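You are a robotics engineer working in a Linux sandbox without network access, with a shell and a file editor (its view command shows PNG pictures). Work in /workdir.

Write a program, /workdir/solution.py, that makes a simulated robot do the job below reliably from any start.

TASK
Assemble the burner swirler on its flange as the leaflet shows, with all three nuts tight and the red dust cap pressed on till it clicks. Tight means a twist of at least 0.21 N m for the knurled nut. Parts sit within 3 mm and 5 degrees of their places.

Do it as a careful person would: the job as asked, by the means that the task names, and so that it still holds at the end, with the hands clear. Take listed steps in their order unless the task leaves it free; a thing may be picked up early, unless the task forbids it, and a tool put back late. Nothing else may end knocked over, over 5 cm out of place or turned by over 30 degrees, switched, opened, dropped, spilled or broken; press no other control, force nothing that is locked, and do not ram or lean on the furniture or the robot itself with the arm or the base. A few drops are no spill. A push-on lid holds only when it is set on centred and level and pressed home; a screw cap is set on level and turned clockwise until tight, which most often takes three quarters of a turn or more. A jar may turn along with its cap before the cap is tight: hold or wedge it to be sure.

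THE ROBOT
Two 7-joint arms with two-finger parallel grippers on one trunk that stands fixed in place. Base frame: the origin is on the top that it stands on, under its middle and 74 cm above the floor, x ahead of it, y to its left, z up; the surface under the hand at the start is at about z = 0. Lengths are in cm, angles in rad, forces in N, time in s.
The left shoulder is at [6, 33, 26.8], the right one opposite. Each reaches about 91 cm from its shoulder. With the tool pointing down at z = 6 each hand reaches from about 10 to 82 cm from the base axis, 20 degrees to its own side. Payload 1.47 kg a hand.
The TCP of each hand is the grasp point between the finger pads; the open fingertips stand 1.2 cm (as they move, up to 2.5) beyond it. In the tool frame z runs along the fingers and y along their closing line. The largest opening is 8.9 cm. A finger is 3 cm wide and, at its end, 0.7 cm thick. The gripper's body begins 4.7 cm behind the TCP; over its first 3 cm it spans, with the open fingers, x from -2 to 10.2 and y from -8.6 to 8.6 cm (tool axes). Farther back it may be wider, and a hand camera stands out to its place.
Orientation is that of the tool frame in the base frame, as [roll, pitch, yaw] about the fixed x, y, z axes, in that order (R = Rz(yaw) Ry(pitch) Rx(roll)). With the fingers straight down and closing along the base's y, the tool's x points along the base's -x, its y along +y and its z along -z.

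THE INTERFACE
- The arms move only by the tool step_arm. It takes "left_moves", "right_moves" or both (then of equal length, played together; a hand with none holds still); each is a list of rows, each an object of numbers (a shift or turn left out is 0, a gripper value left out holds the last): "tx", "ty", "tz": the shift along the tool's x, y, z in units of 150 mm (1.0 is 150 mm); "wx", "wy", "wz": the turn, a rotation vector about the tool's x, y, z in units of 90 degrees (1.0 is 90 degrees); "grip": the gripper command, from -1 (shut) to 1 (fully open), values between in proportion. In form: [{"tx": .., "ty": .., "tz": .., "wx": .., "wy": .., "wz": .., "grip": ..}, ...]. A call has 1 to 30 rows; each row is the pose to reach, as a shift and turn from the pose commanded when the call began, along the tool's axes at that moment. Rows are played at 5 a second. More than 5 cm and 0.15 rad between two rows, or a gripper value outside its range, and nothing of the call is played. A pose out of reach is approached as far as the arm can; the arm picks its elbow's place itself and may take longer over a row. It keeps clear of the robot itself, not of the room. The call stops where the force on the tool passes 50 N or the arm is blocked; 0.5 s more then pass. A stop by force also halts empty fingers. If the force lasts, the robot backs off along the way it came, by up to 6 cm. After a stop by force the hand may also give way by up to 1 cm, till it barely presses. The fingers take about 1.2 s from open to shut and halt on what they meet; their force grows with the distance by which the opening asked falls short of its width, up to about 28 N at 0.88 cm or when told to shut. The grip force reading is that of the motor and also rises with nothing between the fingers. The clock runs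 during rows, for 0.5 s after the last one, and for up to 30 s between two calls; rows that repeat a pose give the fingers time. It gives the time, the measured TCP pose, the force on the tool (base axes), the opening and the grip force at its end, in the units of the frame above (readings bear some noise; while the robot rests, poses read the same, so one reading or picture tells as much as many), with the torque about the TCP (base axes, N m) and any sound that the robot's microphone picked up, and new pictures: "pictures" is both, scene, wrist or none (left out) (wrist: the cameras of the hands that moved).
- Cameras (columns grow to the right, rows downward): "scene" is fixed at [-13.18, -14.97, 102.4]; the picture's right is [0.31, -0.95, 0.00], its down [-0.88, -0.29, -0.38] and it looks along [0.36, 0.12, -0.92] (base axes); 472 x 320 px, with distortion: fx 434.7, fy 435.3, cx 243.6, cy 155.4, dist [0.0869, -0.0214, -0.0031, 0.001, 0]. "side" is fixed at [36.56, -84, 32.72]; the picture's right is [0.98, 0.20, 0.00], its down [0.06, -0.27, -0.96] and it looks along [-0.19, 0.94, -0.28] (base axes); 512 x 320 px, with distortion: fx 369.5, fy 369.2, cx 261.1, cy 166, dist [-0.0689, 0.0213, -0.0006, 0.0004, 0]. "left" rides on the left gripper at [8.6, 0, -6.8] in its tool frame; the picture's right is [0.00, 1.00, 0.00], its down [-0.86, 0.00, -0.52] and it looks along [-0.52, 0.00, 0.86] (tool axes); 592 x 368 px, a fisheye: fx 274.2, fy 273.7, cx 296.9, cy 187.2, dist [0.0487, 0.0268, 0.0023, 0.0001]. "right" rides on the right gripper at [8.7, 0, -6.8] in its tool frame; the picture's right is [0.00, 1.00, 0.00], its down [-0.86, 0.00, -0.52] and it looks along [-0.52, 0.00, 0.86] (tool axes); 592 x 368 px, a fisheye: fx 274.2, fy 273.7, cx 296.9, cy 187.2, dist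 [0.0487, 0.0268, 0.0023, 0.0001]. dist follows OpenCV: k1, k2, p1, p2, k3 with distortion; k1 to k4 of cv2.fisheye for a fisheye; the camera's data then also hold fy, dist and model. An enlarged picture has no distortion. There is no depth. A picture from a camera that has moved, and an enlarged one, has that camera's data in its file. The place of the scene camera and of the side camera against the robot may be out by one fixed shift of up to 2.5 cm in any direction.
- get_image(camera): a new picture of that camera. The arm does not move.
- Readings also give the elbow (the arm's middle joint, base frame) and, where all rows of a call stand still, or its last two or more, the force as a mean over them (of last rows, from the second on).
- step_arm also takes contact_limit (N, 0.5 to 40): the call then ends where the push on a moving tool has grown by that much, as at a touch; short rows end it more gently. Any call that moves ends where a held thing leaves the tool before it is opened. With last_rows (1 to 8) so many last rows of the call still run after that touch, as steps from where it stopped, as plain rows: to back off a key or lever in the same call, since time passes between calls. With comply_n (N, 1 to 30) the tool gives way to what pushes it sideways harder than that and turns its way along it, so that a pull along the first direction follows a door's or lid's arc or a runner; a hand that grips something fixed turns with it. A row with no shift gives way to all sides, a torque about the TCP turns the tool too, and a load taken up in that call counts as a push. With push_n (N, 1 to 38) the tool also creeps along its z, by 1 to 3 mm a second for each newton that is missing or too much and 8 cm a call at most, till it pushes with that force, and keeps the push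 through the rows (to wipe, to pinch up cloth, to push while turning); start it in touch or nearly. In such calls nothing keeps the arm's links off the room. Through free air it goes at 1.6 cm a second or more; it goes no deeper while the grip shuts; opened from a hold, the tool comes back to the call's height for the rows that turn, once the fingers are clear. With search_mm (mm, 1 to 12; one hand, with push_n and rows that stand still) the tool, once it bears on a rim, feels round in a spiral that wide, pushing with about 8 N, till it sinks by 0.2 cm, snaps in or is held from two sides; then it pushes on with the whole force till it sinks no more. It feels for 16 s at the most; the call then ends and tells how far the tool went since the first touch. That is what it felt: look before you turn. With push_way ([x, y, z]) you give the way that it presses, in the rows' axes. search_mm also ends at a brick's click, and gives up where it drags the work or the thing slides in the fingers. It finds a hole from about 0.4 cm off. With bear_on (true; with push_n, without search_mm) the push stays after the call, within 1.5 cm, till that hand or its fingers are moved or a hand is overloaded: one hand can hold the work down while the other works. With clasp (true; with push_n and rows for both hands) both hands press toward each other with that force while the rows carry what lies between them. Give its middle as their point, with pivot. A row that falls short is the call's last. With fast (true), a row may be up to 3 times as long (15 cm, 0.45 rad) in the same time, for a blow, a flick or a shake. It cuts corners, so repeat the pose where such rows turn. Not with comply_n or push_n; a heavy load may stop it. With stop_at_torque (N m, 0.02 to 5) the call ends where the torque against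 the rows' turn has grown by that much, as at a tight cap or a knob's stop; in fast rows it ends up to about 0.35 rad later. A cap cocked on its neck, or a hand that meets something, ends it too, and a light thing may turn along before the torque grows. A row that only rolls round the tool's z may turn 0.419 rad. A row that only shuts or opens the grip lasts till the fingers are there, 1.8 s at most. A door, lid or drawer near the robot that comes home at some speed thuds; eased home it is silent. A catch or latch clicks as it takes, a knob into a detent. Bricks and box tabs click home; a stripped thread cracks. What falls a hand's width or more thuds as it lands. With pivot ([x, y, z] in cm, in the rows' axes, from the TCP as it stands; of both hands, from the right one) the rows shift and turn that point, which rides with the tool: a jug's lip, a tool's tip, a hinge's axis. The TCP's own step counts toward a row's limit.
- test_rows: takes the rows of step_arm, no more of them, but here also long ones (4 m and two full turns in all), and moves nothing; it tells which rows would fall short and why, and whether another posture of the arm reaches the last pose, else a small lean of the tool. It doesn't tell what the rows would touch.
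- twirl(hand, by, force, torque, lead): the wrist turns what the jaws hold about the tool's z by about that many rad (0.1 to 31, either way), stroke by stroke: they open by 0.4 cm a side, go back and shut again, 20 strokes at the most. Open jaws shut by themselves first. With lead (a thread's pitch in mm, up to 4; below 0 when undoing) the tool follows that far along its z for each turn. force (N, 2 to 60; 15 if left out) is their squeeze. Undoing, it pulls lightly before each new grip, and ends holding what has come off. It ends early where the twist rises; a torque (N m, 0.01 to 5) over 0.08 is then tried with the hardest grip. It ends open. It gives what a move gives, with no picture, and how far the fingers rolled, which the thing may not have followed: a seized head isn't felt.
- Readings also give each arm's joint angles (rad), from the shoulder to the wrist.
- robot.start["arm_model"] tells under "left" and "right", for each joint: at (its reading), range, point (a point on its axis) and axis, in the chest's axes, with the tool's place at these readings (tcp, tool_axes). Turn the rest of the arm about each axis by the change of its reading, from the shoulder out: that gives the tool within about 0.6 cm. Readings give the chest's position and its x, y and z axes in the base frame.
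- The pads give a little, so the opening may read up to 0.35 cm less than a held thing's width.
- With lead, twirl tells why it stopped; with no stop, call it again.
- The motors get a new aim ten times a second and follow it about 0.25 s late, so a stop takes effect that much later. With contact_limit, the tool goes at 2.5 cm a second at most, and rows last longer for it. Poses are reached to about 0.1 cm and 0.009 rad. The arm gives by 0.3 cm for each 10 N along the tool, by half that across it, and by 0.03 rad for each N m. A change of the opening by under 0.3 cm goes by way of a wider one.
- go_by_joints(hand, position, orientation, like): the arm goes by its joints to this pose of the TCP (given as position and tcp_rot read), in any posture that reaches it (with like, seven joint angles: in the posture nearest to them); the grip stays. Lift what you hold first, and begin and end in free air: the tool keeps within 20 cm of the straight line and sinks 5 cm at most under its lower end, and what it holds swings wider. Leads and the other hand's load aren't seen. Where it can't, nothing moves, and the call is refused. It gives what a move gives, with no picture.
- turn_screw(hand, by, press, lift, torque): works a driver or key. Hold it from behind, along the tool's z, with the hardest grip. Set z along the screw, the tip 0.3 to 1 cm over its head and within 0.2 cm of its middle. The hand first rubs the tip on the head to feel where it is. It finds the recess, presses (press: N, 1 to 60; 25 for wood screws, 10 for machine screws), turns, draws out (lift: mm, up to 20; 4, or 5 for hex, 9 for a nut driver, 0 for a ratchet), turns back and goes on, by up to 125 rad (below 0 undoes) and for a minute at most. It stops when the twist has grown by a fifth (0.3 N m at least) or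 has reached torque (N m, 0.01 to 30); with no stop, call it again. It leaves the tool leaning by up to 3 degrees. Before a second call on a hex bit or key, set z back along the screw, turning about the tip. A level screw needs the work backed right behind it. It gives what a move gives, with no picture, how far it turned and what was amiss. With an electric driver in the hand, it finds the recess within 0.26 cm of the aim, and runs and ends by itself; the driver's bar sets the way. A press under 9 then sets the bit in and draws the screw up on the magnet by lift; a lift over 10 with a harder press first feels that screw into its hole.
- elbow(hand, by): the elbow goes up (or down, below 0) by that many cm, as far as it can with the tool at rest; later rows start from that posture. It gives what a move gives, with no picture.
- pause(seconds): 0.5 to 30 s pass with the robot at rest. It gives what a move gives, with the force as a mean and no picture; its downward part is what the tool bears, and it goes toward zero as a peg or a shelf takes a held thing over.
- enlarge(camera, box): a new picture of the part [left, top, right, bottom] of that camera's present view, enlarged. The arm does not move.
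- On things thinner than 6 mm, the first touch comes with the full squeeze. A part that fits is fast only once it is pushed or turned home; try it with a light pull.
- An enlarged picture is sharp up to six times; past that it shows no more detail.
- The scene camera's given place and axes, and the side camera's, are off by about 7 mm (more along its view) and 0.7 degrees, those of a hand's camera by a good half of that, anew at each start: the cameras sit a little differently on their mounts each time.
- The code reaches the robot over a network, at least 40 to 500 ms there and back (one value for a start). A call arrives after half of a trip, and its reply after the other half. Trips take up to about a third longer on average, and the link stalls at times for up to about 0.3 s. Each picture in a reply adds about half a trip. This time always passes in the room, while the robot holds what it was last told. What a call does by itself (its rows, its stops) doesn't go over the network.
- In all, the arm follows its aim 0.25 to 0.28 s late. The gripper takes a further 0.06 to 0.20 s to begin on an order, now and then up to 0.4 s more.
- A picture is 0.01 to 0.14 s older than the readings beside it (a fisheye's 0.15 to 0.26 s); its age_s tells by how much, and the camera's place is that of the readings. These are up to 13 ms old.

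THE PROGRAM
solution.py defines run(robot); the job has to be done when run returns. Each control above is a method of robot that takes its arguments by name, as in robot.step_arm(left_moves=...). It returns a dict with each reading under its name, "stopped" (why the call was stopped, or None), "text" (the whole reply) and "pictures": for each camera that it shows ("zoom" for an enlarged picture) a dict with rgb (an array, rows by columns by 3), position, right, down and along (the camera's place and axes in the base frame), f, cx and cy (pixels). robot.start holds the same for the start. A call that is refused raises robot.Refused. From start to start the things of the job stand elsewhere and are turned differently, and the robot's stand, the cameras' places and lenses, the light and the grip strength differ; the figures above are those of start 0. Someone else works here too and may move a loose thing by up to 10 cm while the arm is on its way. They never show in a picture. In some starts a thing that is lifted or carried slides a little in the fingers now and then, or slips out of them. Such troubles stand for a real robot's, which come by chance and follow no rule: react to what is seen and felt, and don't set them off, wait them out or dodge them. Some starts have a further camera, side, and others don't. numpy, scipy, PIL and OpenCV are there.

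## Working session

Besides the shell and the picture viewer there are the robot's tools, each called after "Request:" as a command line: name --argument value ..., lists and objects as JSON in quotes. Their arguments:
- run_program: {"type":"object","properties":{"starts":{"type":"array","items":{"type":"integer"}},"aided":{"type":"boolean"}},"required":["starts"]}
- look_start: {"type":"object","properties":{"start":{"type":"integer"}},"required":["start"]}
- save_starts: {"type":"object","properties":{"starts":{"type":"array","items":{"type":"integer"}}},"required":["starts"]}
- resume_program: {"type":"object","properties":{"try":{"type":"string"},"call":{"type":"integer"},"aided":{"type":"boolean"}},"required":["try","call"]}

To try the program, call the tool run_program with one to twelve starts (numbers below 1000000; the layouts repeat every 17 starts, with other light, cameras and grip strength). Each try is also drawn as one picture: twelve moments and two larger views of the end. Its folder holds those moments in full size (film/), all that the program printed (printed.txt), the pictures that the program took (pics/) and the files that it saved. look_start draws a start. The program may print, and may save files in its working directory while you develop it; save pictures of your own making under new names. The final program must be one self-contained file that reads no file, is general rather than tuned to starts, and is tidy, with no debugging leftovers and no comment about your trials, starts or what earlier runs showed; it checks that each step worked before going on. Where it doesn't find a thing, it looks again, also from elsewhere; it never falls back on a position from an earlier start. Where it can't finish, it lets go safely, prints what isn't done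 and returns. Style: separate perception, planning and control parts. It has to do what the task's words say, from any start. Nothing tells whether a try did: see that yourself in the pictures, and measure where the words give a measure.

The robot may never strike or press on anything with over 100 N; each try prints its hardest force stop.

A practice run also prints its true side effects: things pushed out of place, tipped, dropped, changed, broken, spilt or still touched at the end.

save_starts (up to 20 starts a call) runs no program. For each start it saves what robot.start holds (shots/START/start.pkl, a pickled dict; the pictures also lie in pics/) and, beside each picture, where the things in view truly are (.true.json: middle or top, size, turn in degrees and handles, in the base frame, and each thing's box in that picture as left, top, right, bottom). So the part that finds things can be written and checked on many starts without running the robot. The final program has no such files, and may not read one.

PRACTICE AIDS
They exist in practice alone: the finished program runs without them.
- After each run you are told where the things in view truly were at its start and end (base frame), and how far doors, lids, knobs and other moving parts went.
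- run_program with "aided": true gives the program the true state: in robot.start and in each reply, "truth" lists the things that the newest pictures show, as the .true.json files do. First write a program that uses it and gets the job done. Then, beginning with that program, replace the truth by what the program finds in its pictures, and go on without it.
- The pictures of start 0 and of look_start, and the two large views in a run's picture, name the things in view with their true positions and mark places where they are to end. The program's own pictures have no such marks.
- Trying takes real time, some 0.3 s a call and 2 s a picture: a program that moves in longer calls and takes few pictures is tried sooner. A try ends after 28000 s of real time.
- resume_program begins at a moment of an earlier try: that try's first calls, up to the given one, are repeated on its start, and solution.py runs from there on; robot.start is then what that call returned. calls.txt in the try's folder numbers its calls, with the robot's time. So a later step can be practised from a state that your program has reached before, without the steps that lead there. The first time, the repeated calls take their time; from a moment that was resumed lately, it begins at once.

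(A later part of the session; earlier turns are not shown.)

View /workdir/tmp/scenes0.png

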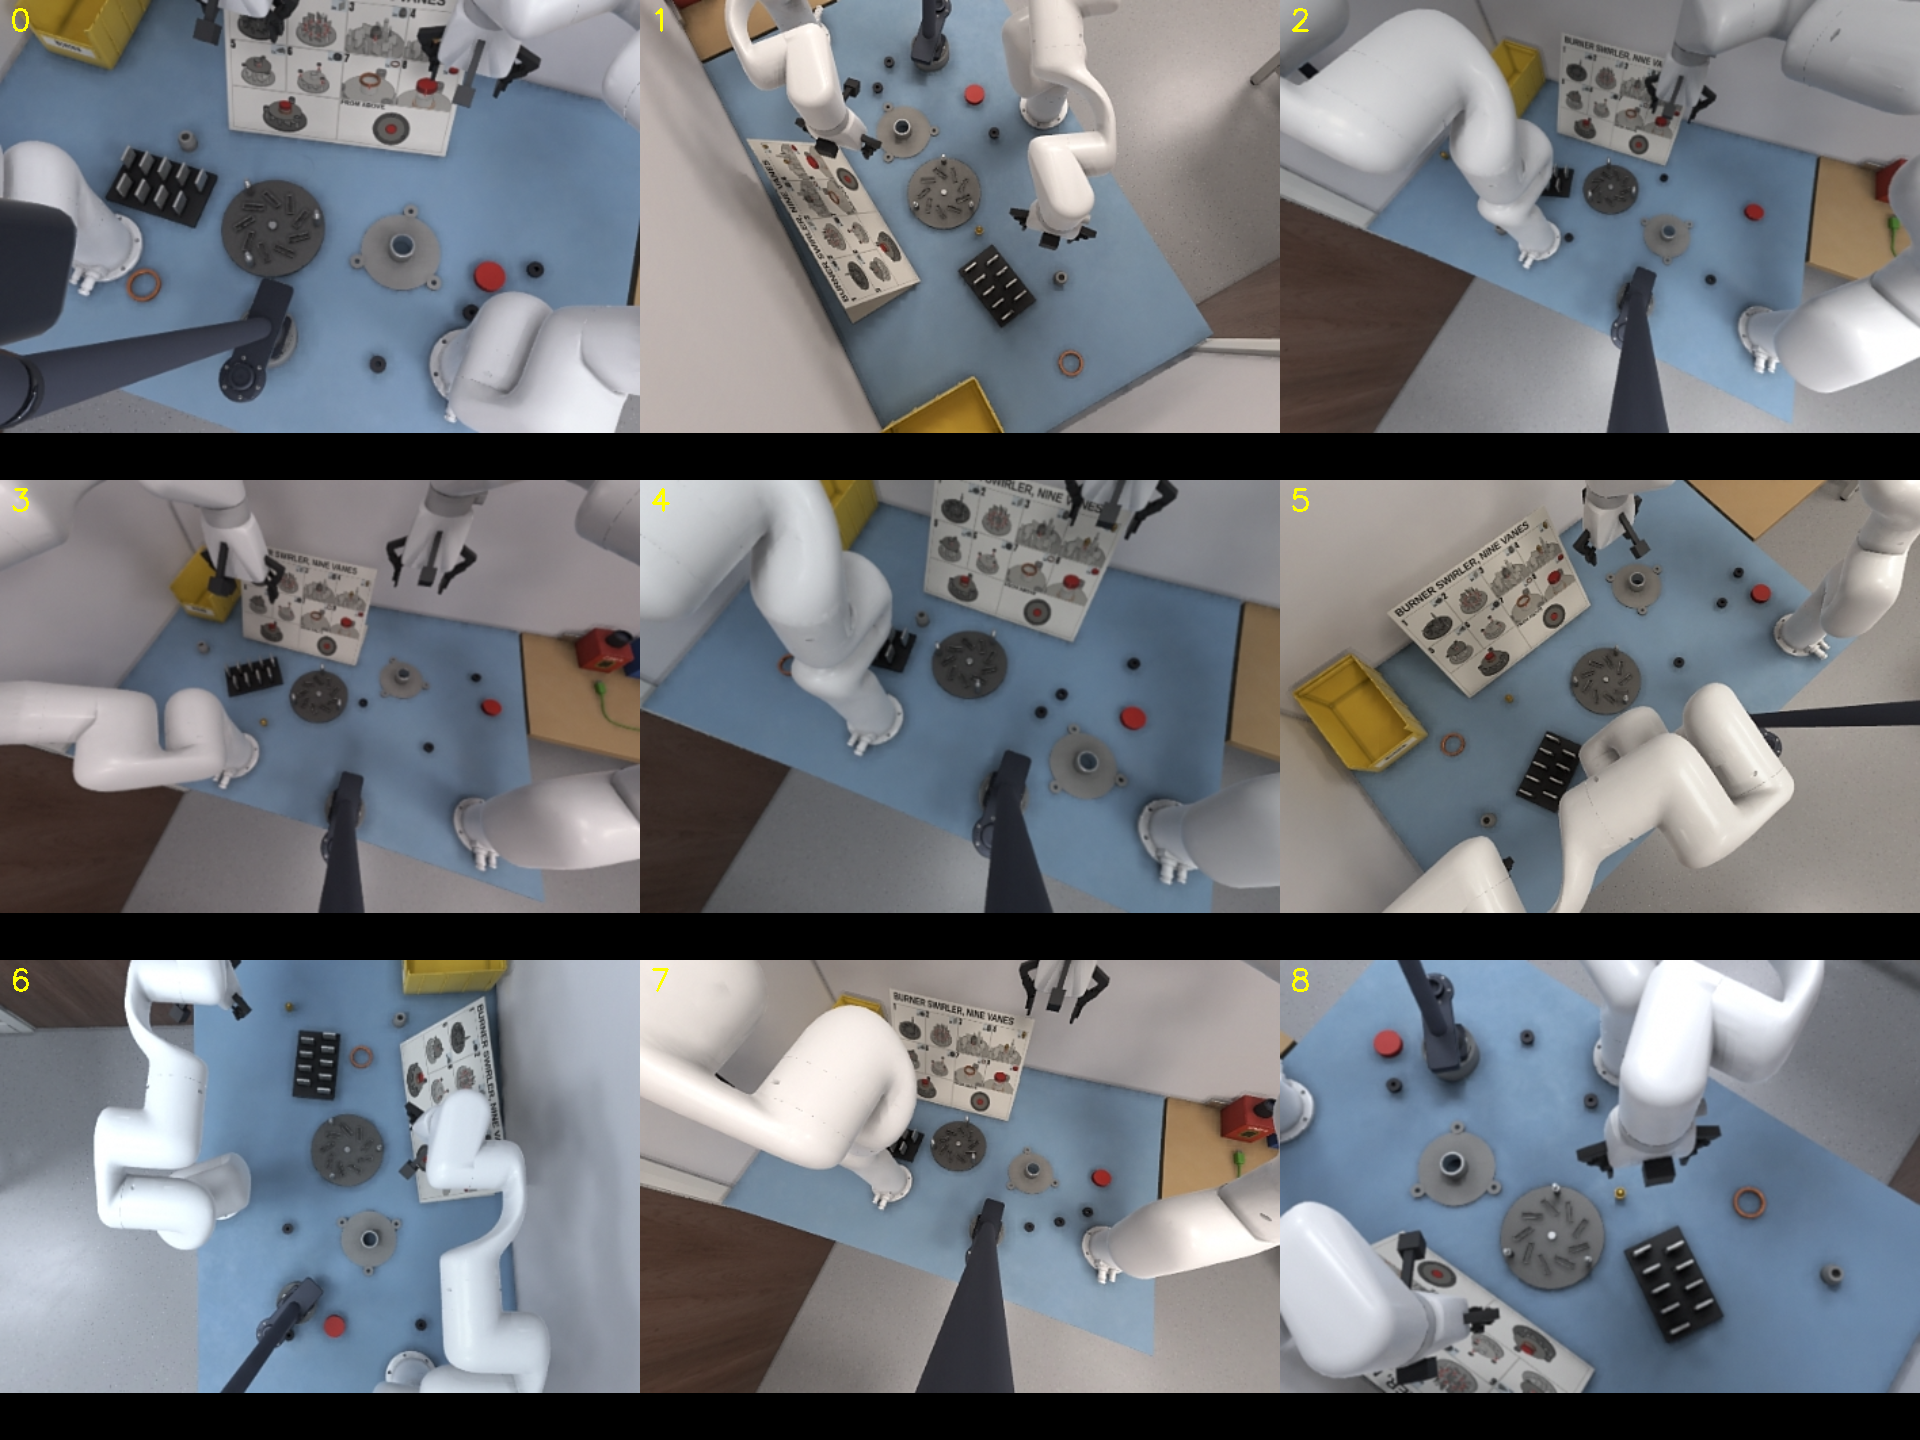

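View /workdir/tmp/scenes1.png

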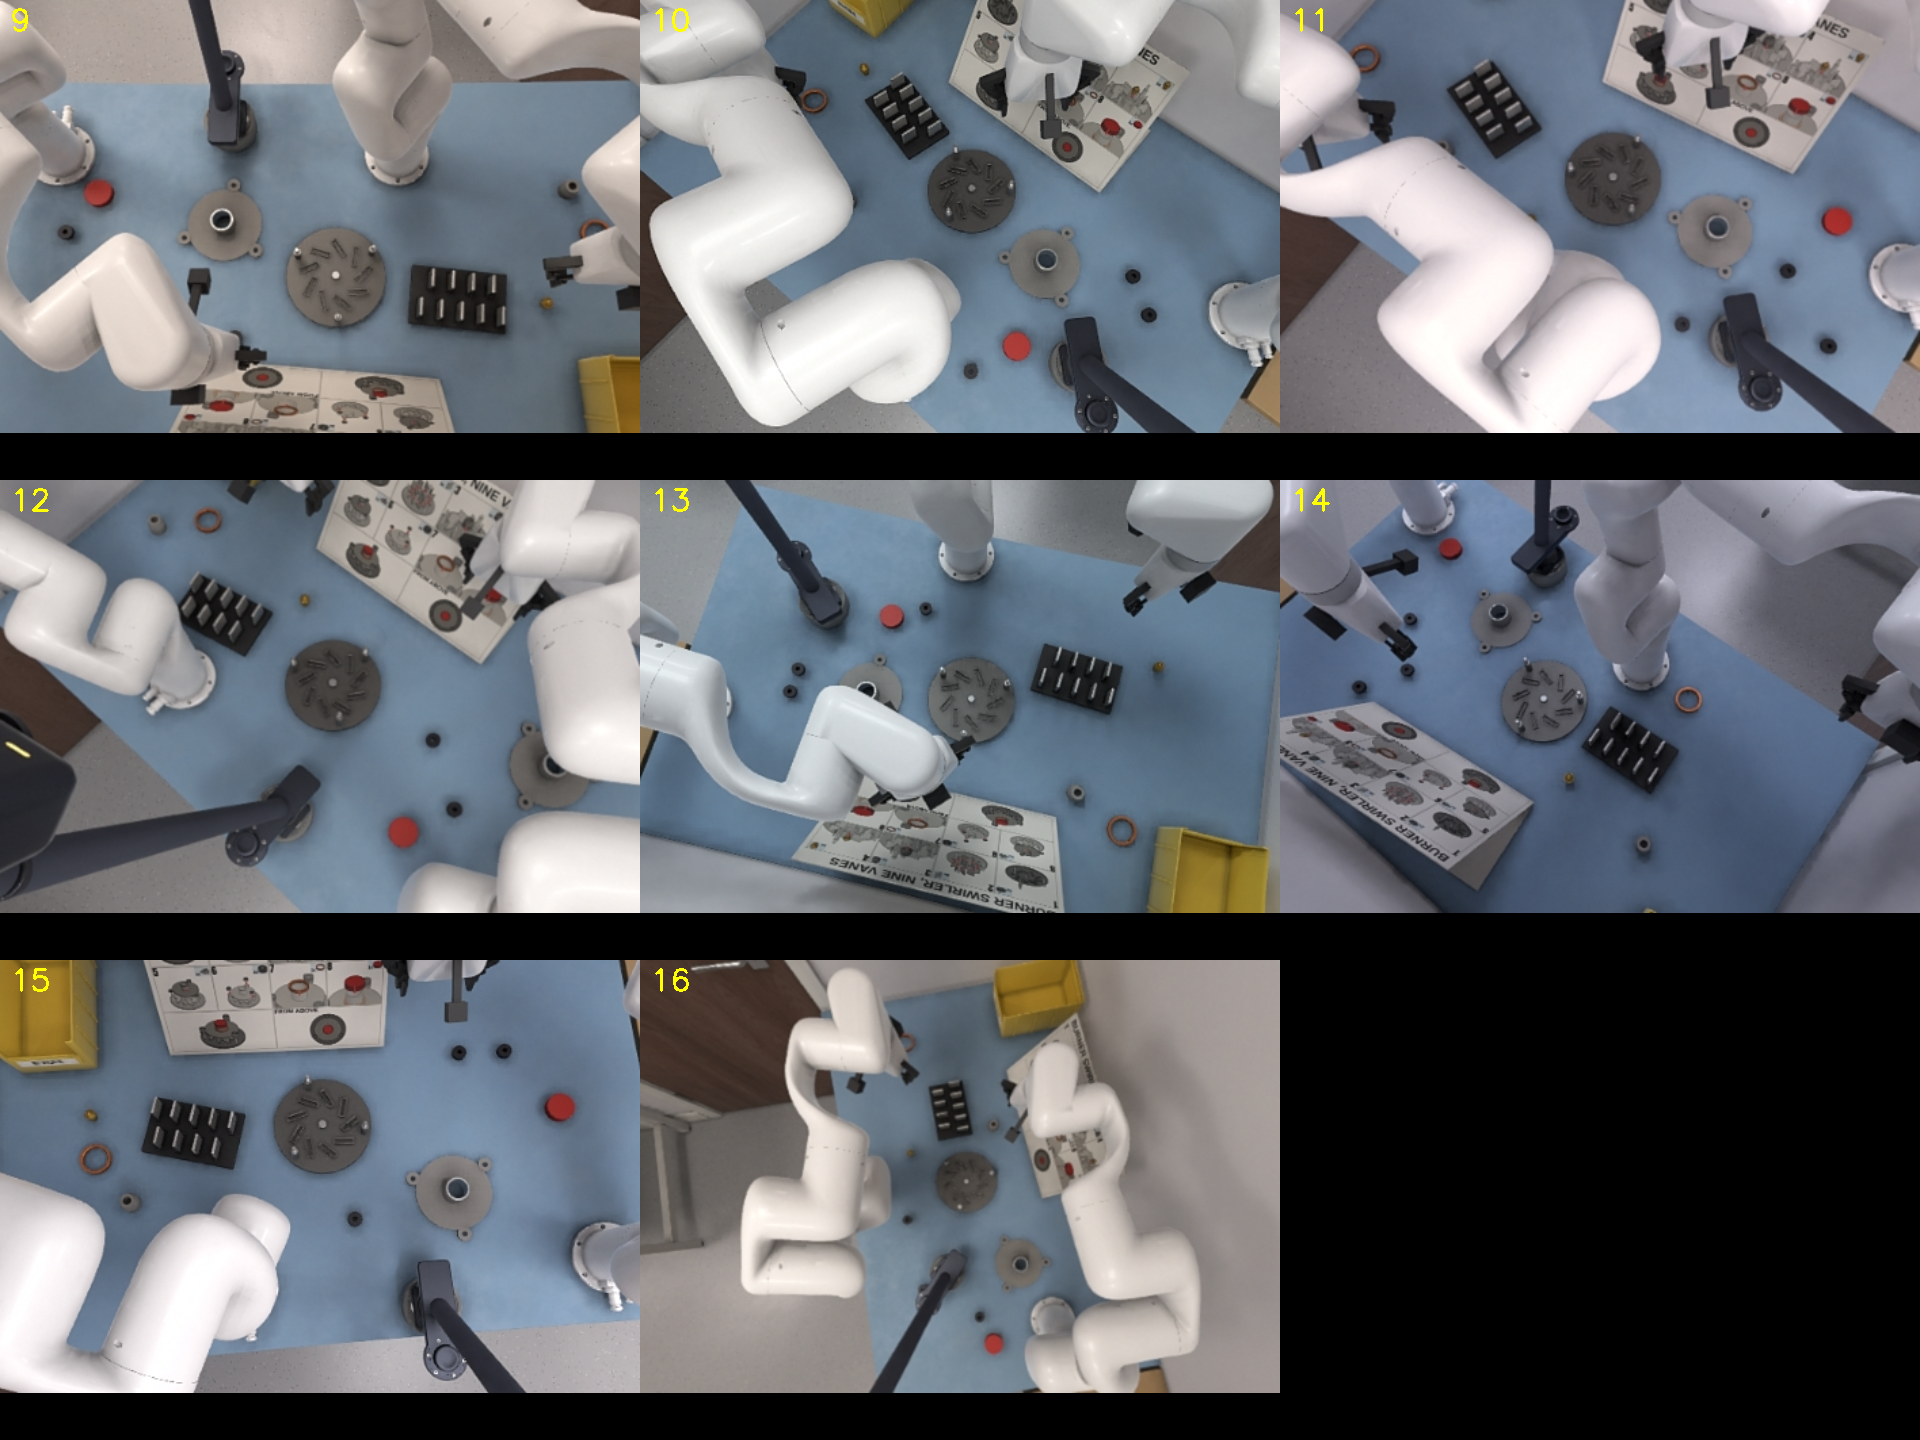

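```bash
cd /workdir; cat > solution.py <<'EOF'
import numpy as np, cv2, os
def run(robot):
    print(os.getcwd(), os.listdir('.'))
    print([a for a in dir(robot) if not a.startswith('_')])
    r=robot.enlarge(camera='left', box=[50,80,400,345])
    print(r['text']); print({k:(v if k!='rgb' else v.shape) for k,v in r['pictures']['zoom'].items()})
    for b in ([200,190,400,320],[200,90,400,220],[60,180,260,320],[80,110,260,240]):
        r=robot.enlarge(camera='left', box=b)
        print({k:(v if k!='rgb' else v.shape) for k,v in r['pictures']['zoom'].items()})
    for b in ([280,70,592,368],[150,0,360,130]):
        r=robot.enlarge(camera='right', box=b)
    for b in ([155,125,245,210],[255,145,335,220],[70,90,170,170]):
        r=robot.enlarge(camera='scene', box=b)
        print({k:(v if k!='rgb' else v.shape) for k,v in r['pictures']['zoom'].items()})
    for b in ([225,140,320,240],[340,60,480,240]):
        r=robot.enlarge(camera='side', box=b)
    print(robot.start.get('truth'))
    print(r.keys())
EOF
```

```text
(no output)
```

Request:
run_program --starts '[0]' --aided true

```text
start 0: the program ran to its end; ended at 2 s after 12 calls; force stops 0; side effects: none; picture: runs/002_start0/film.png
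truly, at the start (base frame, cm): burner flange middle [18.9, 6.2, 3.5], turned 82.0 degrees; swirl vane middle [22.5, 35.7, 3.2], turned 0.0 degrees; swirl vane middle [22.5, 32.1, 3.2], turned 0.0 degrees; swirl vane middle [22.5, 28.5, 3.2], turned 0.0 degrees; swirl vane middle [22.5, 24.9, 3.2], turned 0.0 degrees; swirl vane middle [22.5, 21.3, 3.2], turned 0.0 degrees; swirl vane middle [17.1, 33.9, 3.2], turned 0.0 degrees; swirl vane middle [17.1, 30.3, 3.2], turned 0.0 degrees; swirl vane middle [17.1, 26.7, 3.2], turned 0.0 degrees; swirl vane middle [17.1, 23.1, 3.2], turned 0.0 degrees; hub cone middle [30.0, 27.7, 1.6], turned -17.0 degrees; fuel nozzle middle [15.9, 49.0, 1.6], turned -150.0 degrees; outlet cover middle [23.0, -16.9, 2.0], turned -88.0 degrees; copper seal ring middle [1.7, 23.7, 0.5], turned -18.0 degrees; knurled nut middle [1.6, -18.8, 0.8], turned 71.0 degrees; knurled nut middle [15.0, -31.4, 0.8], turned 96.0 degrees
truly, at the end (base frame, cm): burner flange middle [18.9, 6.2, 3.5], turned 82.0 degrees; swirl vane middle [22.5, 35.7, 3.2], turned 0.0 degrees; swirl vane middle [22.5, 32.1, 3.2], turned 0.0 degrees; swirl vane middle [22.5, 28.5, 3.2], turned 0.0 degrees; swirl vane middle [22.5, 24.9, 3.2], turned 0.0 degrees; swirl vane middle [22.5, 21.3, 3.2], turned 0.0 degrees; swirl vane middle [17.1, 33.9, 3.2], turned 0.0 degrees; swirl vane middle [17.1, 30.3, 3.2], turned 0.0 degrees; swirl vane middle [17.1, 26.7, 3.2], turned 0.0 degrees; swirl vane middle [17.1, 23.1, 3.2], turned 0.0 degrees; hub cone middle [30.0, 27.7, 1.6], turned -17.0 degrees; fuel nozzle middle [15.9, 49.0, 1.6], turned -150.0 degrees; outlet cover middle [23.0, -16.9, 2.0], turned -88.0 degrees; copper seal ring middle [1.7, 23.7, 0.5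], turned -18.0 degrees; knurled nut middle [1.6, -18.8, 0.8], turned 71.0 degrees; knurled nut middle [15.0, -31.4, 0.8], turned 96.0 degrees
46]), 'f': 1851.7, 'cx': 17.9, 'cy': 44.1, 'age_s': 0.049, 'rgb': (319, 472, 3)}
{'position': array([-13.18, -14.97, 102.4 ]), 'right': array([ 0.3146, -0.9492,  0.    ]), 'down': array([-0.8777, -0.2908, -0.381 ]), 'along': array([ 0.3616,  0.1198, -0.9246]), 'f': 1742.6, 'cx': 726.8, 'cy': 260.1, 'age_s': 0.102, 'rgb': (319, 472, 3)}
[{'name': 'burner flange', 'centre': [18.9, 6.2, 3.5], 'size': [18.8, 18.8, 7.0], 'yaw': 82.0, 'tilt': 0, 'foot_top_z': [0.0, 7.0]}, {'name': 'swirl vane', 'centre': [22.5, 35.7, 3.2], 'size': [3.2, 0.5, 4.0], 'yaw': 0.0, 'tilt': 0, 'foot_top_z': [1.2, 5.2]}, {'name': 'swirl vane', 'centre': [22.5, 32.1, 3.2], 'size': [3.2, 0.5, 4.0], 'yaw': 0.0, 'tilt': 0, 'foot_top_z': [1.2, 5.2]}, {'name': 'swirl vane', 'centre': [22.5, 28.5, 3.2], 'size': [3.2, 0.5, 4.0], 'yaw': 0.0, 'tilt': 0, 'foot_top_z': [1.2, 5.2]}, {'name': 'swirl vane', 'centre': [22.5, 24.9, 3.2], 'size': [3.2, 0.5, 4.0], 'yaw': 0.0, 'tilt': 0, 'foot_top_z': [1.2, 5.2]}, {'name': 'swirl vane', 'centre': [22.5, 21.3, 3.2], 'size': [3.2, 0.5, 4.0], 'yaw': 0.0, 'tilt': 0, 'foot_top_z': [1.2, 5.2]}, {'name': 'swirl vane', 'centre': [17.1, 33.9, 3.2], 'size': [3.2, 0.5, 4.0], 'yaw': 0.0, 'tilt': 0, 'foot_top_z': [1.2, 5.2]}, {'name': 'swirl vane', 'centre': [17.1, 30.3, 3.2], 'size': [3.2, 0.5, 4.0], 'yaw': 0.0, 'tilt': 0, 'foot_top_z': [1.2, 5.2]}, {'name': 'swirl vane', 'centre': [17.1, 26.7, 3.2], 'size': [3.2, 0.5, 4.0], 'yaw': 0.0, 'tilt': 0, 'foot_top_z': [1.2, 5.2]}, {'name': 'swirl vane', 'centre': [17.1, 23.1, 3.2], 'size': [3.2, 0.5, 4.0], 'yaw': 0.0, 'tilt': 0, 'foot_top_z': [1.2, 5.2]}, {'name': 'hub cone', 'centre': [30.0, 27.7,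 1.6], 'size': [3.4, 3.4, 3.2], 'yaw': -17.0, 'tilt': 0, 'foot_top_z': [0.0, 3.2]}, {'name': 'fuel nozzle', 'centre': [15.9, 49.0, 1.6], 'size': [2.0, 2.0, 3.2], 'yaw': -150.0, 'tilt': 0, 'foot_top_z': [0.0, 3.2]}, {'name': 'outlet cover', 'centre': [23.0, -16.9, 2.0], 'size': [16.5, 16.4, 4.0], 'yaw': -88.0, 'tilt': 0, 'foot_top_z': [0.0, 4.0]}, {'name': 'copper seal ring', 'centre': [1.7, 23.7, 0.5], 'size': [5.6, 5.6, 0.9], 'yaw': -18.0, 'tilt': 0, 'foot_top_z': [0.0, 0.9]}, {'name': 'knurled nut', 'centre': [1.6, -18.8, 0.8], 'size': [2.8, 2.8, 1.6], 'yaw': 71.0, 'tilt': 0, 'foot_top_z': [0.0, 1.6]}, {'name': 'knurled nut', 'centre': [15.0, -31.4, 0.8], 'size': [2.8, 2.8, 1.6], 'yaw': 96.0, 'tilt': 0, 'foot_top_z': [0.0, 1.6]}]
dict_keys(['stopped', 'text', '1.73 times; it has an f, cx and cy of its own', 'truth', 'pictures'])
```

```bash
cd /workdir; ls runs/002_start0 runs/002_start0/pics; head -c 2500 runs/002_start0/printed.txt; cat runs/002_start0/calls.txt; python3 -c "
import cv2,glob,numpy as np
fs=sorted(glob.glob('runs/002_start0/pics/*zoom*.png'))
print(fs)
ims=[]
for f in fs:
    im=cv2.imread(f); print(im.shape)
    c=np.zeros((400,600,3),np.uint8); c[:im.shape[0],:im.shape[1]]=im[:400,:600]; ims.append(c)
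for i in range(7): ims[i]=cv2.rotate(ims[i],cv2.ROTATE_180)
cv2.imwrite('tmp/a.png',np.vstack([np.hstack(ims[3*r:3*r+3]) for r in range(4)]))
"
```

```text
runs/002_start0:
calls.txt
film
film.png
pics
printed.txt
solution.py

runs/002_start0/pics:
000_left.json
000_left.png
000_right.json
000_right.png
000_scene.json
000_scene.png
000_side.json
000_side.png
001_zoom.json
001_zoom.png
002_zoom.json
002_zoom.png
003_zoom.json
003_zoom.png
004_zoom.json
004_zoom.png
005_zoom.json
005_zoom.png
006_zoom.json
006_zoom.png
007_zoom.json
007_zoom.png
008_zoom.json
008_zoom.png
009_zoom.json
009_zoom.png
010_zoom.json
010_zoom.png
011_zoom.json
011_zoom.png
012_zoom.json
012_zoom.png
/workdir/runs/002_start0 ['.link', 'solution.py', 'printed.txt', 'pics']
['Refused', 'start']
1.25 times; it has an f, cx and cy of its own
{'position': array([27.82, 14.12, 39.84]), 'right': array([7.e-04, 1.e+00, 1.e-04]), 'down': array([ 8.562e-01, -6.000e-04,  5.167e-01]), 'along': array([ 5.167e-01, -2.000e-04, -8.562e-01]), 'f': 343.3, 'cx': 443.4, 'cy': 244.4, 'age_s': 0.245, 'rgb': (592, 592, 3)}
{'position': array([27.82, 14.12, 39.85]), 'right': array([7.e-04, 1.e+00, 0.e+00]), 'down': array([ 8.561e-01, -6.000e-04,  5.168e-01]), 'along': array([ 5.168e-01, -3.000e-04, -8.561e-01]), 'f': 728.5, 'cx': 285.9, 'cy': 94.7, 'age_s': 0.228, 'rgb': (592, 592, 3)}
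{'position': array([27.82, 14.12, 39.85]), 'right': array([7.e-04, 1.e+00, 0.e+00]), 'down': array([ 8.561e-01, -5.000e-04,  5.168e-01]), 'along': array([ 5.168e-01, -3.000e-04, -8.561e-01]), 'f': 752.5, 'cx': 285.9, 'cy': 392.9, 'age_s': 0.231, 'rgb': (592, 592, 3)}
{'position': array([27.82, 14.13, 39.85]), 'right': array([6.e-04, 1.e+00, 0.e+00]), 'down': array([ 8.562e-01, -5.000e-04,  5.167e-01]), 'along': array([ 5.167e-01, -3.000e-04, -8.562e-01]), 'f': 570.9, 'cx': 669.1, 'cy': 117.4, 'age_s': 0.247, 'rgb': (592, 592, 3)}
{'position': array([27.82, 14.13, 39.84]), 'right': array([6.e-04, 1.e+00, 0.e+00]), 'down': array([ 8.562e-01, -6.000e-04,  5.167e-01]), 'along': array([ 5.167e-01, -3.000e-04, -8.562e-01]), 'f': 701.5, 'cx': 686.8, 'cy': 335.6, 'age_s': 0.244, 'rgb': (592, 592, 3)}
{'position': array([-13.18, -14.97, 102.4 ]), 'right': array([ 0.3146, -0.9492,  0.    ]), 'down': array([-0.8777, -0.2908, -0.381 ]), 'along': array([ 0.3616,  0.1198, -0.9246]), 'f': 1632.8, 'cx': 399.2, 'cy': 113.9, 'age_s': 0.052, 'rgb': (319, 472, 3)}
{'position': array([-13.18, -14.97, 102.4 ]), 'right': array([ 0.3146, -0.9492,  0.    ]), 'down': array([-0.8777, -0.2908, -0.381 ]), 'along': array([ 0.3616,  0.1198, -0.9246]), 'f': 1851.7, 'cx': 17.9, 'cy': 44.1, 'age_s': 0.049, 'rgb': (319, 472, 3)}
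{'position': array([-13.18, -14.97, 102.4 ]), 'right': array([ 0.3146, -0.9492,  0.    ]), 'down': array([-0.8777, -0.2908, -0.381 ]), 'along': array([ 0.3616,  0.1198, -0.9246]), 'f': 1742.6, 'cx': 726.8, 'cy': 260.1, 'age_s': 0.102, 'rgb': (319, 472, 3)}
[{'name': 'burner flange', 'centre': [18.9, 6.2, 3.5], 'size': [18.8, 18.8, 7.0], 'yaw': 82.0, 'tilt': 0, 'foot_top_z': [0.0, 7.0]}, {'name': 'swirl vane', 'centre': [22.5, 35.7, 3.2], 'size': [3.2, 0.5, 4.0], 'yaw': 0.0, 'tilt': 0, 'foot_top_z': [1.2,1 0.1 s enlarge
2 0.2 s enlarge
3 0.4 s enlarge
4 0.6 s enlarge
5 0.7 s enlarge
6 0.8 s enlarge
7 1.0 s enlarge
8 1.1 s enlarge
9 1.2 s enlarge
10 1.3 s enlarge
11 1.5 s enlarge
12 1.6 s enlarge
['runs/002_start0/pics/001_zoom.png', 'runs/002_start0/pics/002_zoom.png', 'runs/002_start0/pics/003_zoom.png', 'runs/002_start0/pics/004_zoom.png', 'runs/002_start0/pics/005_zoom.png', 'runs/002_start0/pics/006_zoom.png', 'runs/002_start0/pics/007_zoom.png', 'runs/002_start0/pics/008_zoom.png', 'runs/002_start0/pics/009_zoom.png', 'runs/002_start0/pics/010_zoom.png', 'runs/002_start0/pics/011_zoom.png', 'runs/002_start0/pics/012_zoom.png']
(592, 592, 3)
(592, 592, 3)
(592, 592, 3)
(592, 592, 3)
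(592, 592, 3)
(592, 592, 3)
(592, 592, 3)
(319, 472, 3)
(319, 472, 3)
(319, 472, 3)
(320, 512, 3)
(320, 512, 3)
```

View /workdir/tmp/a.png

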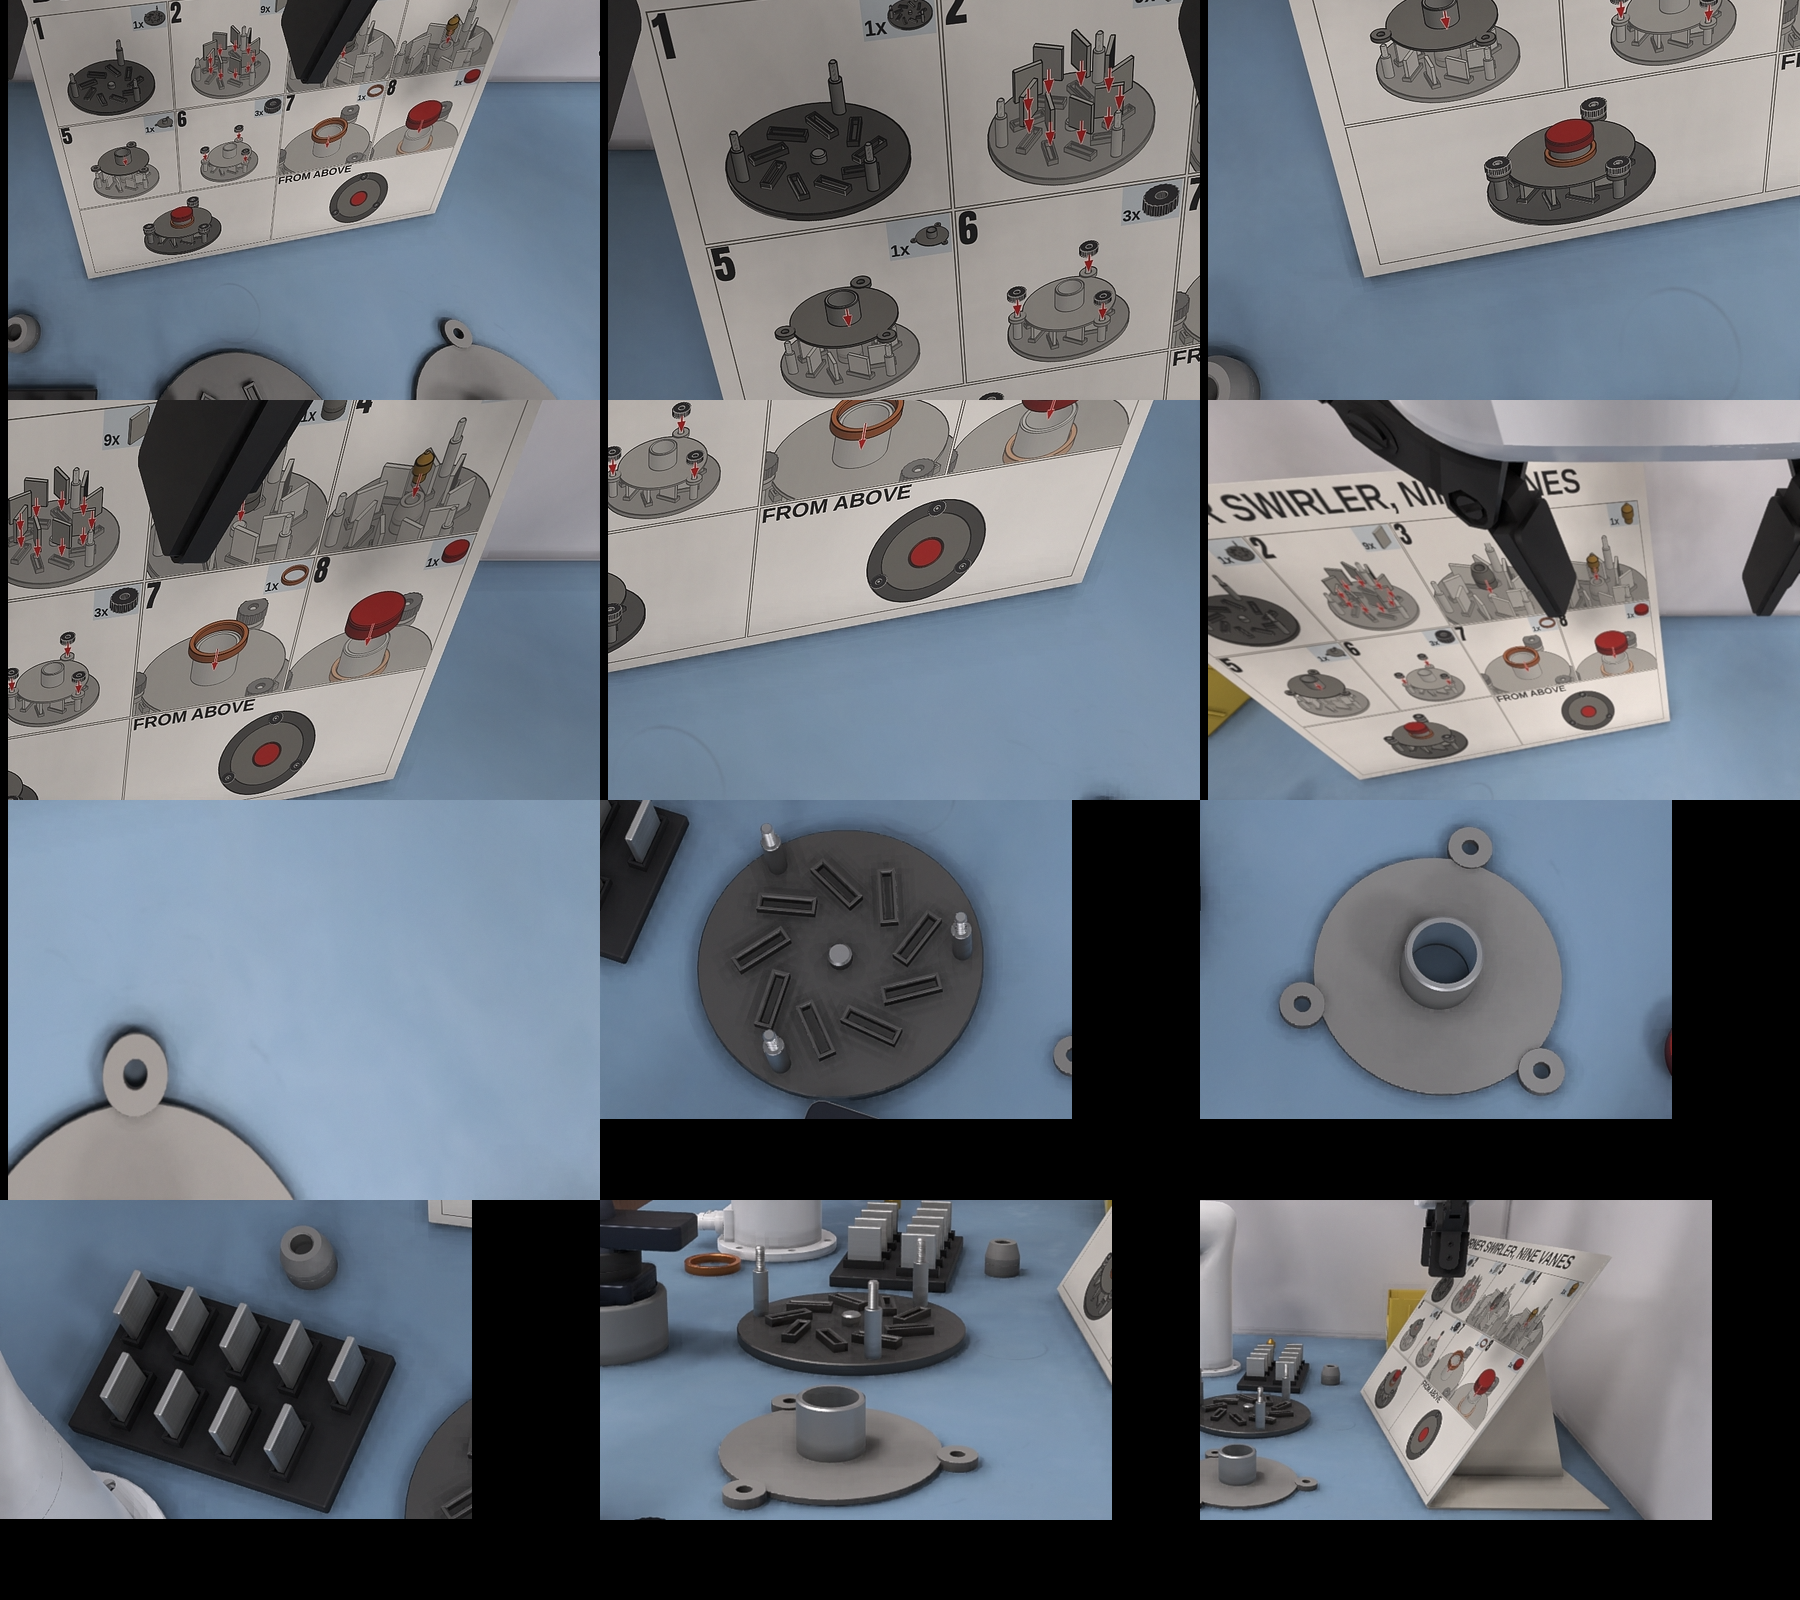

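```bash
cd /workdir; mkdir -p dev; cat > dev/base.py <<'EOF'
import numpy as np, cv2, pickle, time
from scipy.spatial.transform import Rotation as Rot
np.set_printoptions(precision=3, suppress=True, linewidth=160)
def down(yaw, tilt=0.0):
    """tool x (camera side) points along heading yaw; tilt>0 turns the camera's view toward vertical"""
    c,s=np.cos(yaw),np.sin(yaw)
    R=np.array([[c,s,0],[s,-c,0],[0,0,-1.0]])
    return R@Rot.from_rotvec([0,tilt,0]).as_matrix()
class Bot:
    def __init__(s, robot):
        s.r=robot; s.last=robot.start; s.cmd={}
        for h in ('left','right'): s.cmd[h]=s.pose(h)
        s.log=[]
    def pose(s,h):
        return np.array(s.last[h+'_position'],float), Rot.from_euler('xyz',s.last[h+'_tcp_rot']).as_matrix()
    def rows(s,h,p,R,step=4.5,rstep=0.14,grip=None,n=None):
        p0,R0=s.cmd[h]
        d=R0.T@(np.array(p,float)-p0); w=Rot.from_matrix(R0.T@R).as_rotvec()
        n=n or max(1,int(np.ceil(max(np.linalg.norm(d)/step,np.linalg.norm(w)/rstep))))
        out=[]
        for i in range(1,n+1):
            a=d*i/n/15; b=w*i/n/(np.pi/2)
            row=dict(tx=a[0],ty=a[1],tz=a[2],wx=b[0],wy=b[1],wz=b[2])
            if grip is not None: row['grip']=grip
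            out.append({k:float(v) for k,v in row.items()})
        return out
    def take(s,r):
        if 'left_position' in r: s.last=r
        return r
    def move(s,h,p,R=None,step=4.5,grip=None,n=None,**kw):
        if R is None: R=s.cmd[h][1]
        p=np.array(p,float)
        rows=s.rows(h,p,R,step,grip=grip,n=n)
        if len(rows)>30:
            p0,R0=s.cmd[h]
            s.move(h,(p0+p)/2,R0@Rot.from_rotvec(Rot.from_matrix(R0.T@R).as_rotvec()/2).as_matrix(),step,grip,**kw)
            return s.move(h,p,R,step,grip,**kw)
        r=s.take(s.r.step_arm(**{h+'_moves':rows},**kw))
        pm,Rm=s.pose(h)
        if r['stopped'] or np.linalg.norm(pm-p)>0.5: s.cmd[h]=(pm,Rm)
        else: s.cmd[h]=(p,R)
        return r
    def joints(s,h,p,R,like=None):
        kw={} if like is None else {'like':[float(x) for x in like]}
        r=s.take(s.r.go_by_joints(hand=h,position=[float(x) for x in p],orientation=[float(x) for x in Rot.from_matrix(R).as_euler('xyz')],**kw))
        s.cmd[h]=s.pose(h)
        return r
    def test(s,h,p,R):
        return s.r.test_rows(**{h+'_moves':s.rows(h,p,R,n=1)})
    def grip(s,h,g,**kw):
        return s.take(s.r.step_arm(**{h+'_moves':[{'grip':float(g)}]},**kw))
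    def pic(s,c,tag=''):
        r=s.r.get_image(camera=c); p=r['pictures'][c]
        s.log.append(dict(tag=tag,cam=c,pic=p,last={k:v for k,v in s.last.items() if k not in('pictures',)},truth=r.get('truth')))
        return p
    def zoom(s,c,box,tag=''):
        r=s.r.enlarge(camera=c,box=[int(round(b)) for b in box]); p=r['pictures']['zoom']
        s.log.append(dict(tag=tag,cam=c,pic=p,box=box,last={k:v for k,v in s.last.items() if k not in('pictures',)},truth=r.get('truth')))
        return p
    def look(s,h,P,rad,tag=''):
        p,R=s.pose(h)
        c=R.T@(np.array(P)-p)-CAMP
        c=CAMR.T@c
        uv=fish(c[None])[0]; half=max(50,274*rad/np.linalg.norm(c))
        b=np.array([uv[0]-half,uv[1]-half,uv[0]+half,uv[1]+half])
        b=np.clip(b,0,[592,368,592,368])
        return s.zoom(h,b,tag)
    def save(s,name='log.pkl'):
        pickle.dump(s.log,open(name,'wb'))
CAMP=np.array([8.65,0,-6.8]); CAMR=np.array([[0,1,0],[-0.8562,0,-0.5166],[-0.5166,0,0.8562]]).T
def fish(c):
    r=np.hypot(c[:,0],c[:,1])+1e-12; th=np.arctan2(r,c[:,2]); k=[0.0487,0.0268,0.0023,0.0001]
    td=th*(1+k[0]*th**2+k[1]*th**4+k[2]*th**6+k[3]*th**8)
    return np.stack([274.2*td*c[:,0]/r+296.9,273.7*td*c[:,1]/r+187.2],1)
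def view_pose(P,yaw,dist,tilt=0.0):
    R=down(yaw,tilt)
    return np.array(P)-R@(CAMP+CAMR[:,2]*dist),R
EOF
cat > solution.py <<'EOF'
import sys; sys.path.insert(0,'/workdir/dev')
from base import *
def run(robot):
    b=Bot(robot)
    def v(h,P,yaw,dist,tilt,rad,tag):
        p,R=view_pose(P,np.radians(yaw),dist,np.radians(tilt))
        print(tag,p,b.test(h,p,R)['text'])
        r=b.move(h,p,R); print(r['text'])
        b.look(h,P,rad,tag)
    v('left',[40.4,59.6,1.6],180,20,0,2.5,'nozzle')
    v('left',[40.4,59.6,1.6],180,20,-35,2.5,'nozzle')
    v('left',[32.1,59.2,0.5],180,20,0,3.5,'ring')
    v('left',[23.2,52.8,1.6],200,20,0,2.5,'cone')
    v('left',[23.2,52.8,1.6],200,20,31,2.5,'cone')
    v('left',[36,40,3.2],180,25,0,10,'rack')
    b.look('left',[36,40,3.2],3,'rack')
    v('left',[35.2,16.3,1],180,25,31,10,'flange')
    b.look('left',[35.2,16.3,1],3,'flange')
    v('left',[35.2,16.3,1],180,25,0,10,'flange')
    b.look('left',[35.2,16.3,1],3,'flange')
    v('left',[62,18,14],180,30,-25,22,'leaflet')
    b.pic('left')
    b.move('left',[30,50,30],down(np.pi))
    v('right',[47.1,-20.3,0.8],180,20,0,2.5,'nut')
    v('right',[19.1,-7.4,2],-90,25,0,10,'cover')
    b.pic('right')
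    b.pic('scene')
    b.save()
EOF
```

```text
(no output)
```

Request:
run_program --starts '[15]' --aided true

```text
start 15: the program ran to its end; ended at 35 s after 40 calls; force stops 0; side effects: none; picture: runs/003_start15/film.png
truly, at the start (base frame, cm): burner flange middle [35.2, 16.3, 3.5], turned -74.0 degrees; swirl vane middle [40.3, 47.0, 3.2], turned -16.0 degrees; swirl vane middle [39.3, 43.5, 3.2], turned -16.0 degrees; swirl vane middle [38.3, 40.1, 3.2], turned -16.0 degrees; swirl vane middle [37.4, 36.6, 3.2], turned -16.0 degrees; swirl vane middle [36.4, 33.1, 3.2], turned -16.0 degrees; swirl vane middle [34.6, 46.7, 3.2], turned -16.0 degrees; swirl vane middle [33.6, 43.3, 3.2], turned -16.0 degrees; swirl vane middle [32.7, 39.8, 3.2], turned -16.0 degrees; swirl vane middle [31.7, 36.3, 3.2], turned -16.0 degrees; hub cone middle [23.2, 52.8, 1.6], turned 40.0 degrees; fuel nozzle middle [40.4, 59.6, 1.6], turned 179.0 degrees; outlet cover middle [19.1, -7.4, 2.0], turned 97.0 degrees; copper seal ring middle [32.1, 59.2, 0.5], turned -84.0 degrees; knurled nut middle [16.6, 11.8, 0.8], turned -52.0 degrees; knurled nut middle [47.1, -20.3, 0.8], turned 122.0 degrees
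truly, at the end (base frame, cm): burner flange middle [35.2, 16.3, 3.5], turned -74.0 degrees; swirl vane middle [40.3, 47.0, 3.2], turned -16.0 degrees; swirl vane middle [39.3, 43.5, 3.2], turned -16.0 degrees; swirl vane middle [38.3, 40.1, 3.2], turned -16.0 degrees; swirl vane middle [37.4, 36.6, 3.2], turned -16.0 degrees; swirl vane middle [36.4, 33.1, 3.2], turned -16.0 degrees; swirl vane middle [34.6, 46.7, 3.2], turned -16.0 degrees; swirl vane middle [33.6, 43.3, 3.2], turned -16.0 degrees; swirl vane middle [32.7, 39.8, 3.2], turned -16.0 degrees; swirl vane middle [31.7, 36.3, 3.2], turned -16.0 degrees; hub cone middle [23.2, 52.8, 1.6], turned 40.0 degrees; fuel nozzle middle [40.4, 59.6, 1.6], turned 179.0 degrees; outlet cover middle [19.1, -7.4, 2.0], turned 97.0 degrees; copper seal ring middle [32.1, 59.2, 0.5], turned -84.0 degrees; knurled nut middle [16.6, 11.8, 0.8], turned -52.0 degrees; knurled nut middle [47.1, -20.3, 0.8], turned 122.0 degrees
on: [-0.01, -0.01, 26.8]
chest axes: [[1.0, 0.0001, 0.0], [-0.0001, 1.0, 0.0], [0.0, 0.0, 1.0]]
leaflet [47.812 18.    28.222] every row is in reach
clock: 24.0
left_position: [47.97, 18.09, 28.32]
left_tcp_rot: [-3.141, 0.433, -3.14]
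left_force: [-0.8, 1.3, -0.7]
left_moment: [-0.01, 0.01, 0.01]
left_opening: 8.87
left_finger_force: 0.0
left_joint angles: [-0.92, -0.951, 1.037, 2.346, 0.904, 1.042, 2.852]
left_elbow: [-3.89, 12.49, 46.03]
right_position: [46.24, -1.39, 31.29]
right_tcp_rot: [-3.141, 0.0, 3.141]
right_force: [-0.2, 0.9, 0.2]
right_moment: [0.0, 0.01, 0.0]
right_opening: 8.88
right_finger_force: 0.1
right_joint angles: [0.445, 0.115, 0.237, 1.663, -0.028, 1.367, -2.456]
right_elbow: [13.04, -28.27, 55.33]
left joints allow a turn about the tool's z of: [6.283, -0.349]
chest position: [-0.01, -0.01, 26.8]
chest axes: [[1.0, 0.0, 0.0], [0.0, 1.0, 0.0], [0.0, 0.0, 1.0]]
nut [ 45.418 -20.3    11.124] every row is in reach
clock: 30.4
left_position: [30.06, 50.1, 30.1]
left_tcp_rot: [-3.138, 0.002, -3.14]
left_force: [0.6, 0.1, -0.1]
left_moment: [-0.03, 0.04, 0.0]
left_opening: 8.87
left_finger_force: 0.0
left_joint angles: [-1.131, -0.695, 0.372, 2.384, 0.241, 1.422, 2.265]
left_elbow: [1.29, 18.65, 52.31]
right_position: [45.42, -20.25, 11.26]
right_tcp_rot: [3.14, -0.002, -3.14]
right_force: [-0.1, 0.9, -0.1]
right_moment: [0.03, 0.01, 0.02]
right_opening: 8.88
right_finger_force: 0.1
right_joint angles: [0.251, -0.005, 0.061, 2.41, 0.003, 0.738, -2.833]
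right_elbow: [10.77, -31.32, 56.25]
right joints allow a turn about the tool's z of: [5.76, -0.175]
chest position: [-0.01, -0.01, 26.8]
chest axes: [[1.0, 0.0, 0.0], [0.0, 1.0, 0.0], [0.0, 0.0, 1.0]]
cover [ 19.1   -11.665  16.605] every row is in reach
clock: 34.0
left_position: [30.06, 50.1, 30.11]
left_tcp_rot: [-3.14, 0.002, 3.141]
left_force: [0.7, 0.1, -0.4]
left_moment: [0.0, 0.02, 0.03]
left_opening: 8.87
left_finger_force: 0.1
left_joint angles: [-1.131, -0.695, 0.374, 2.384, 0.241, 1.422, 2.267]
left_elbow: [1.29, 18.65, 52.31]
right_position: [19.14, -11.79, 16.73]
right_tcp_rot: [3.141, 0.003, -1.571]
right_force: [-1.1, -0.3, 0.0]
right_moment: [0.01, 0.02, -0.01]
right_opening: 8.88
right_finger_force: 0.1
right_joint angles: [1.909, -1.075, -0.808, 2.794, -0.716, 1.323, -3.06]
right_elbow: [17.37, -54.52, 43.81]
right joints allow a turn about the tool's z of: [6.283, -0.524]
chest position: [-0.01, -0.01, 26.8]
chest axes: [[1.0, 0.0, 0.0], [0.0, 1.0, 0.0], [0.0, 0.0, 1.0]]
```

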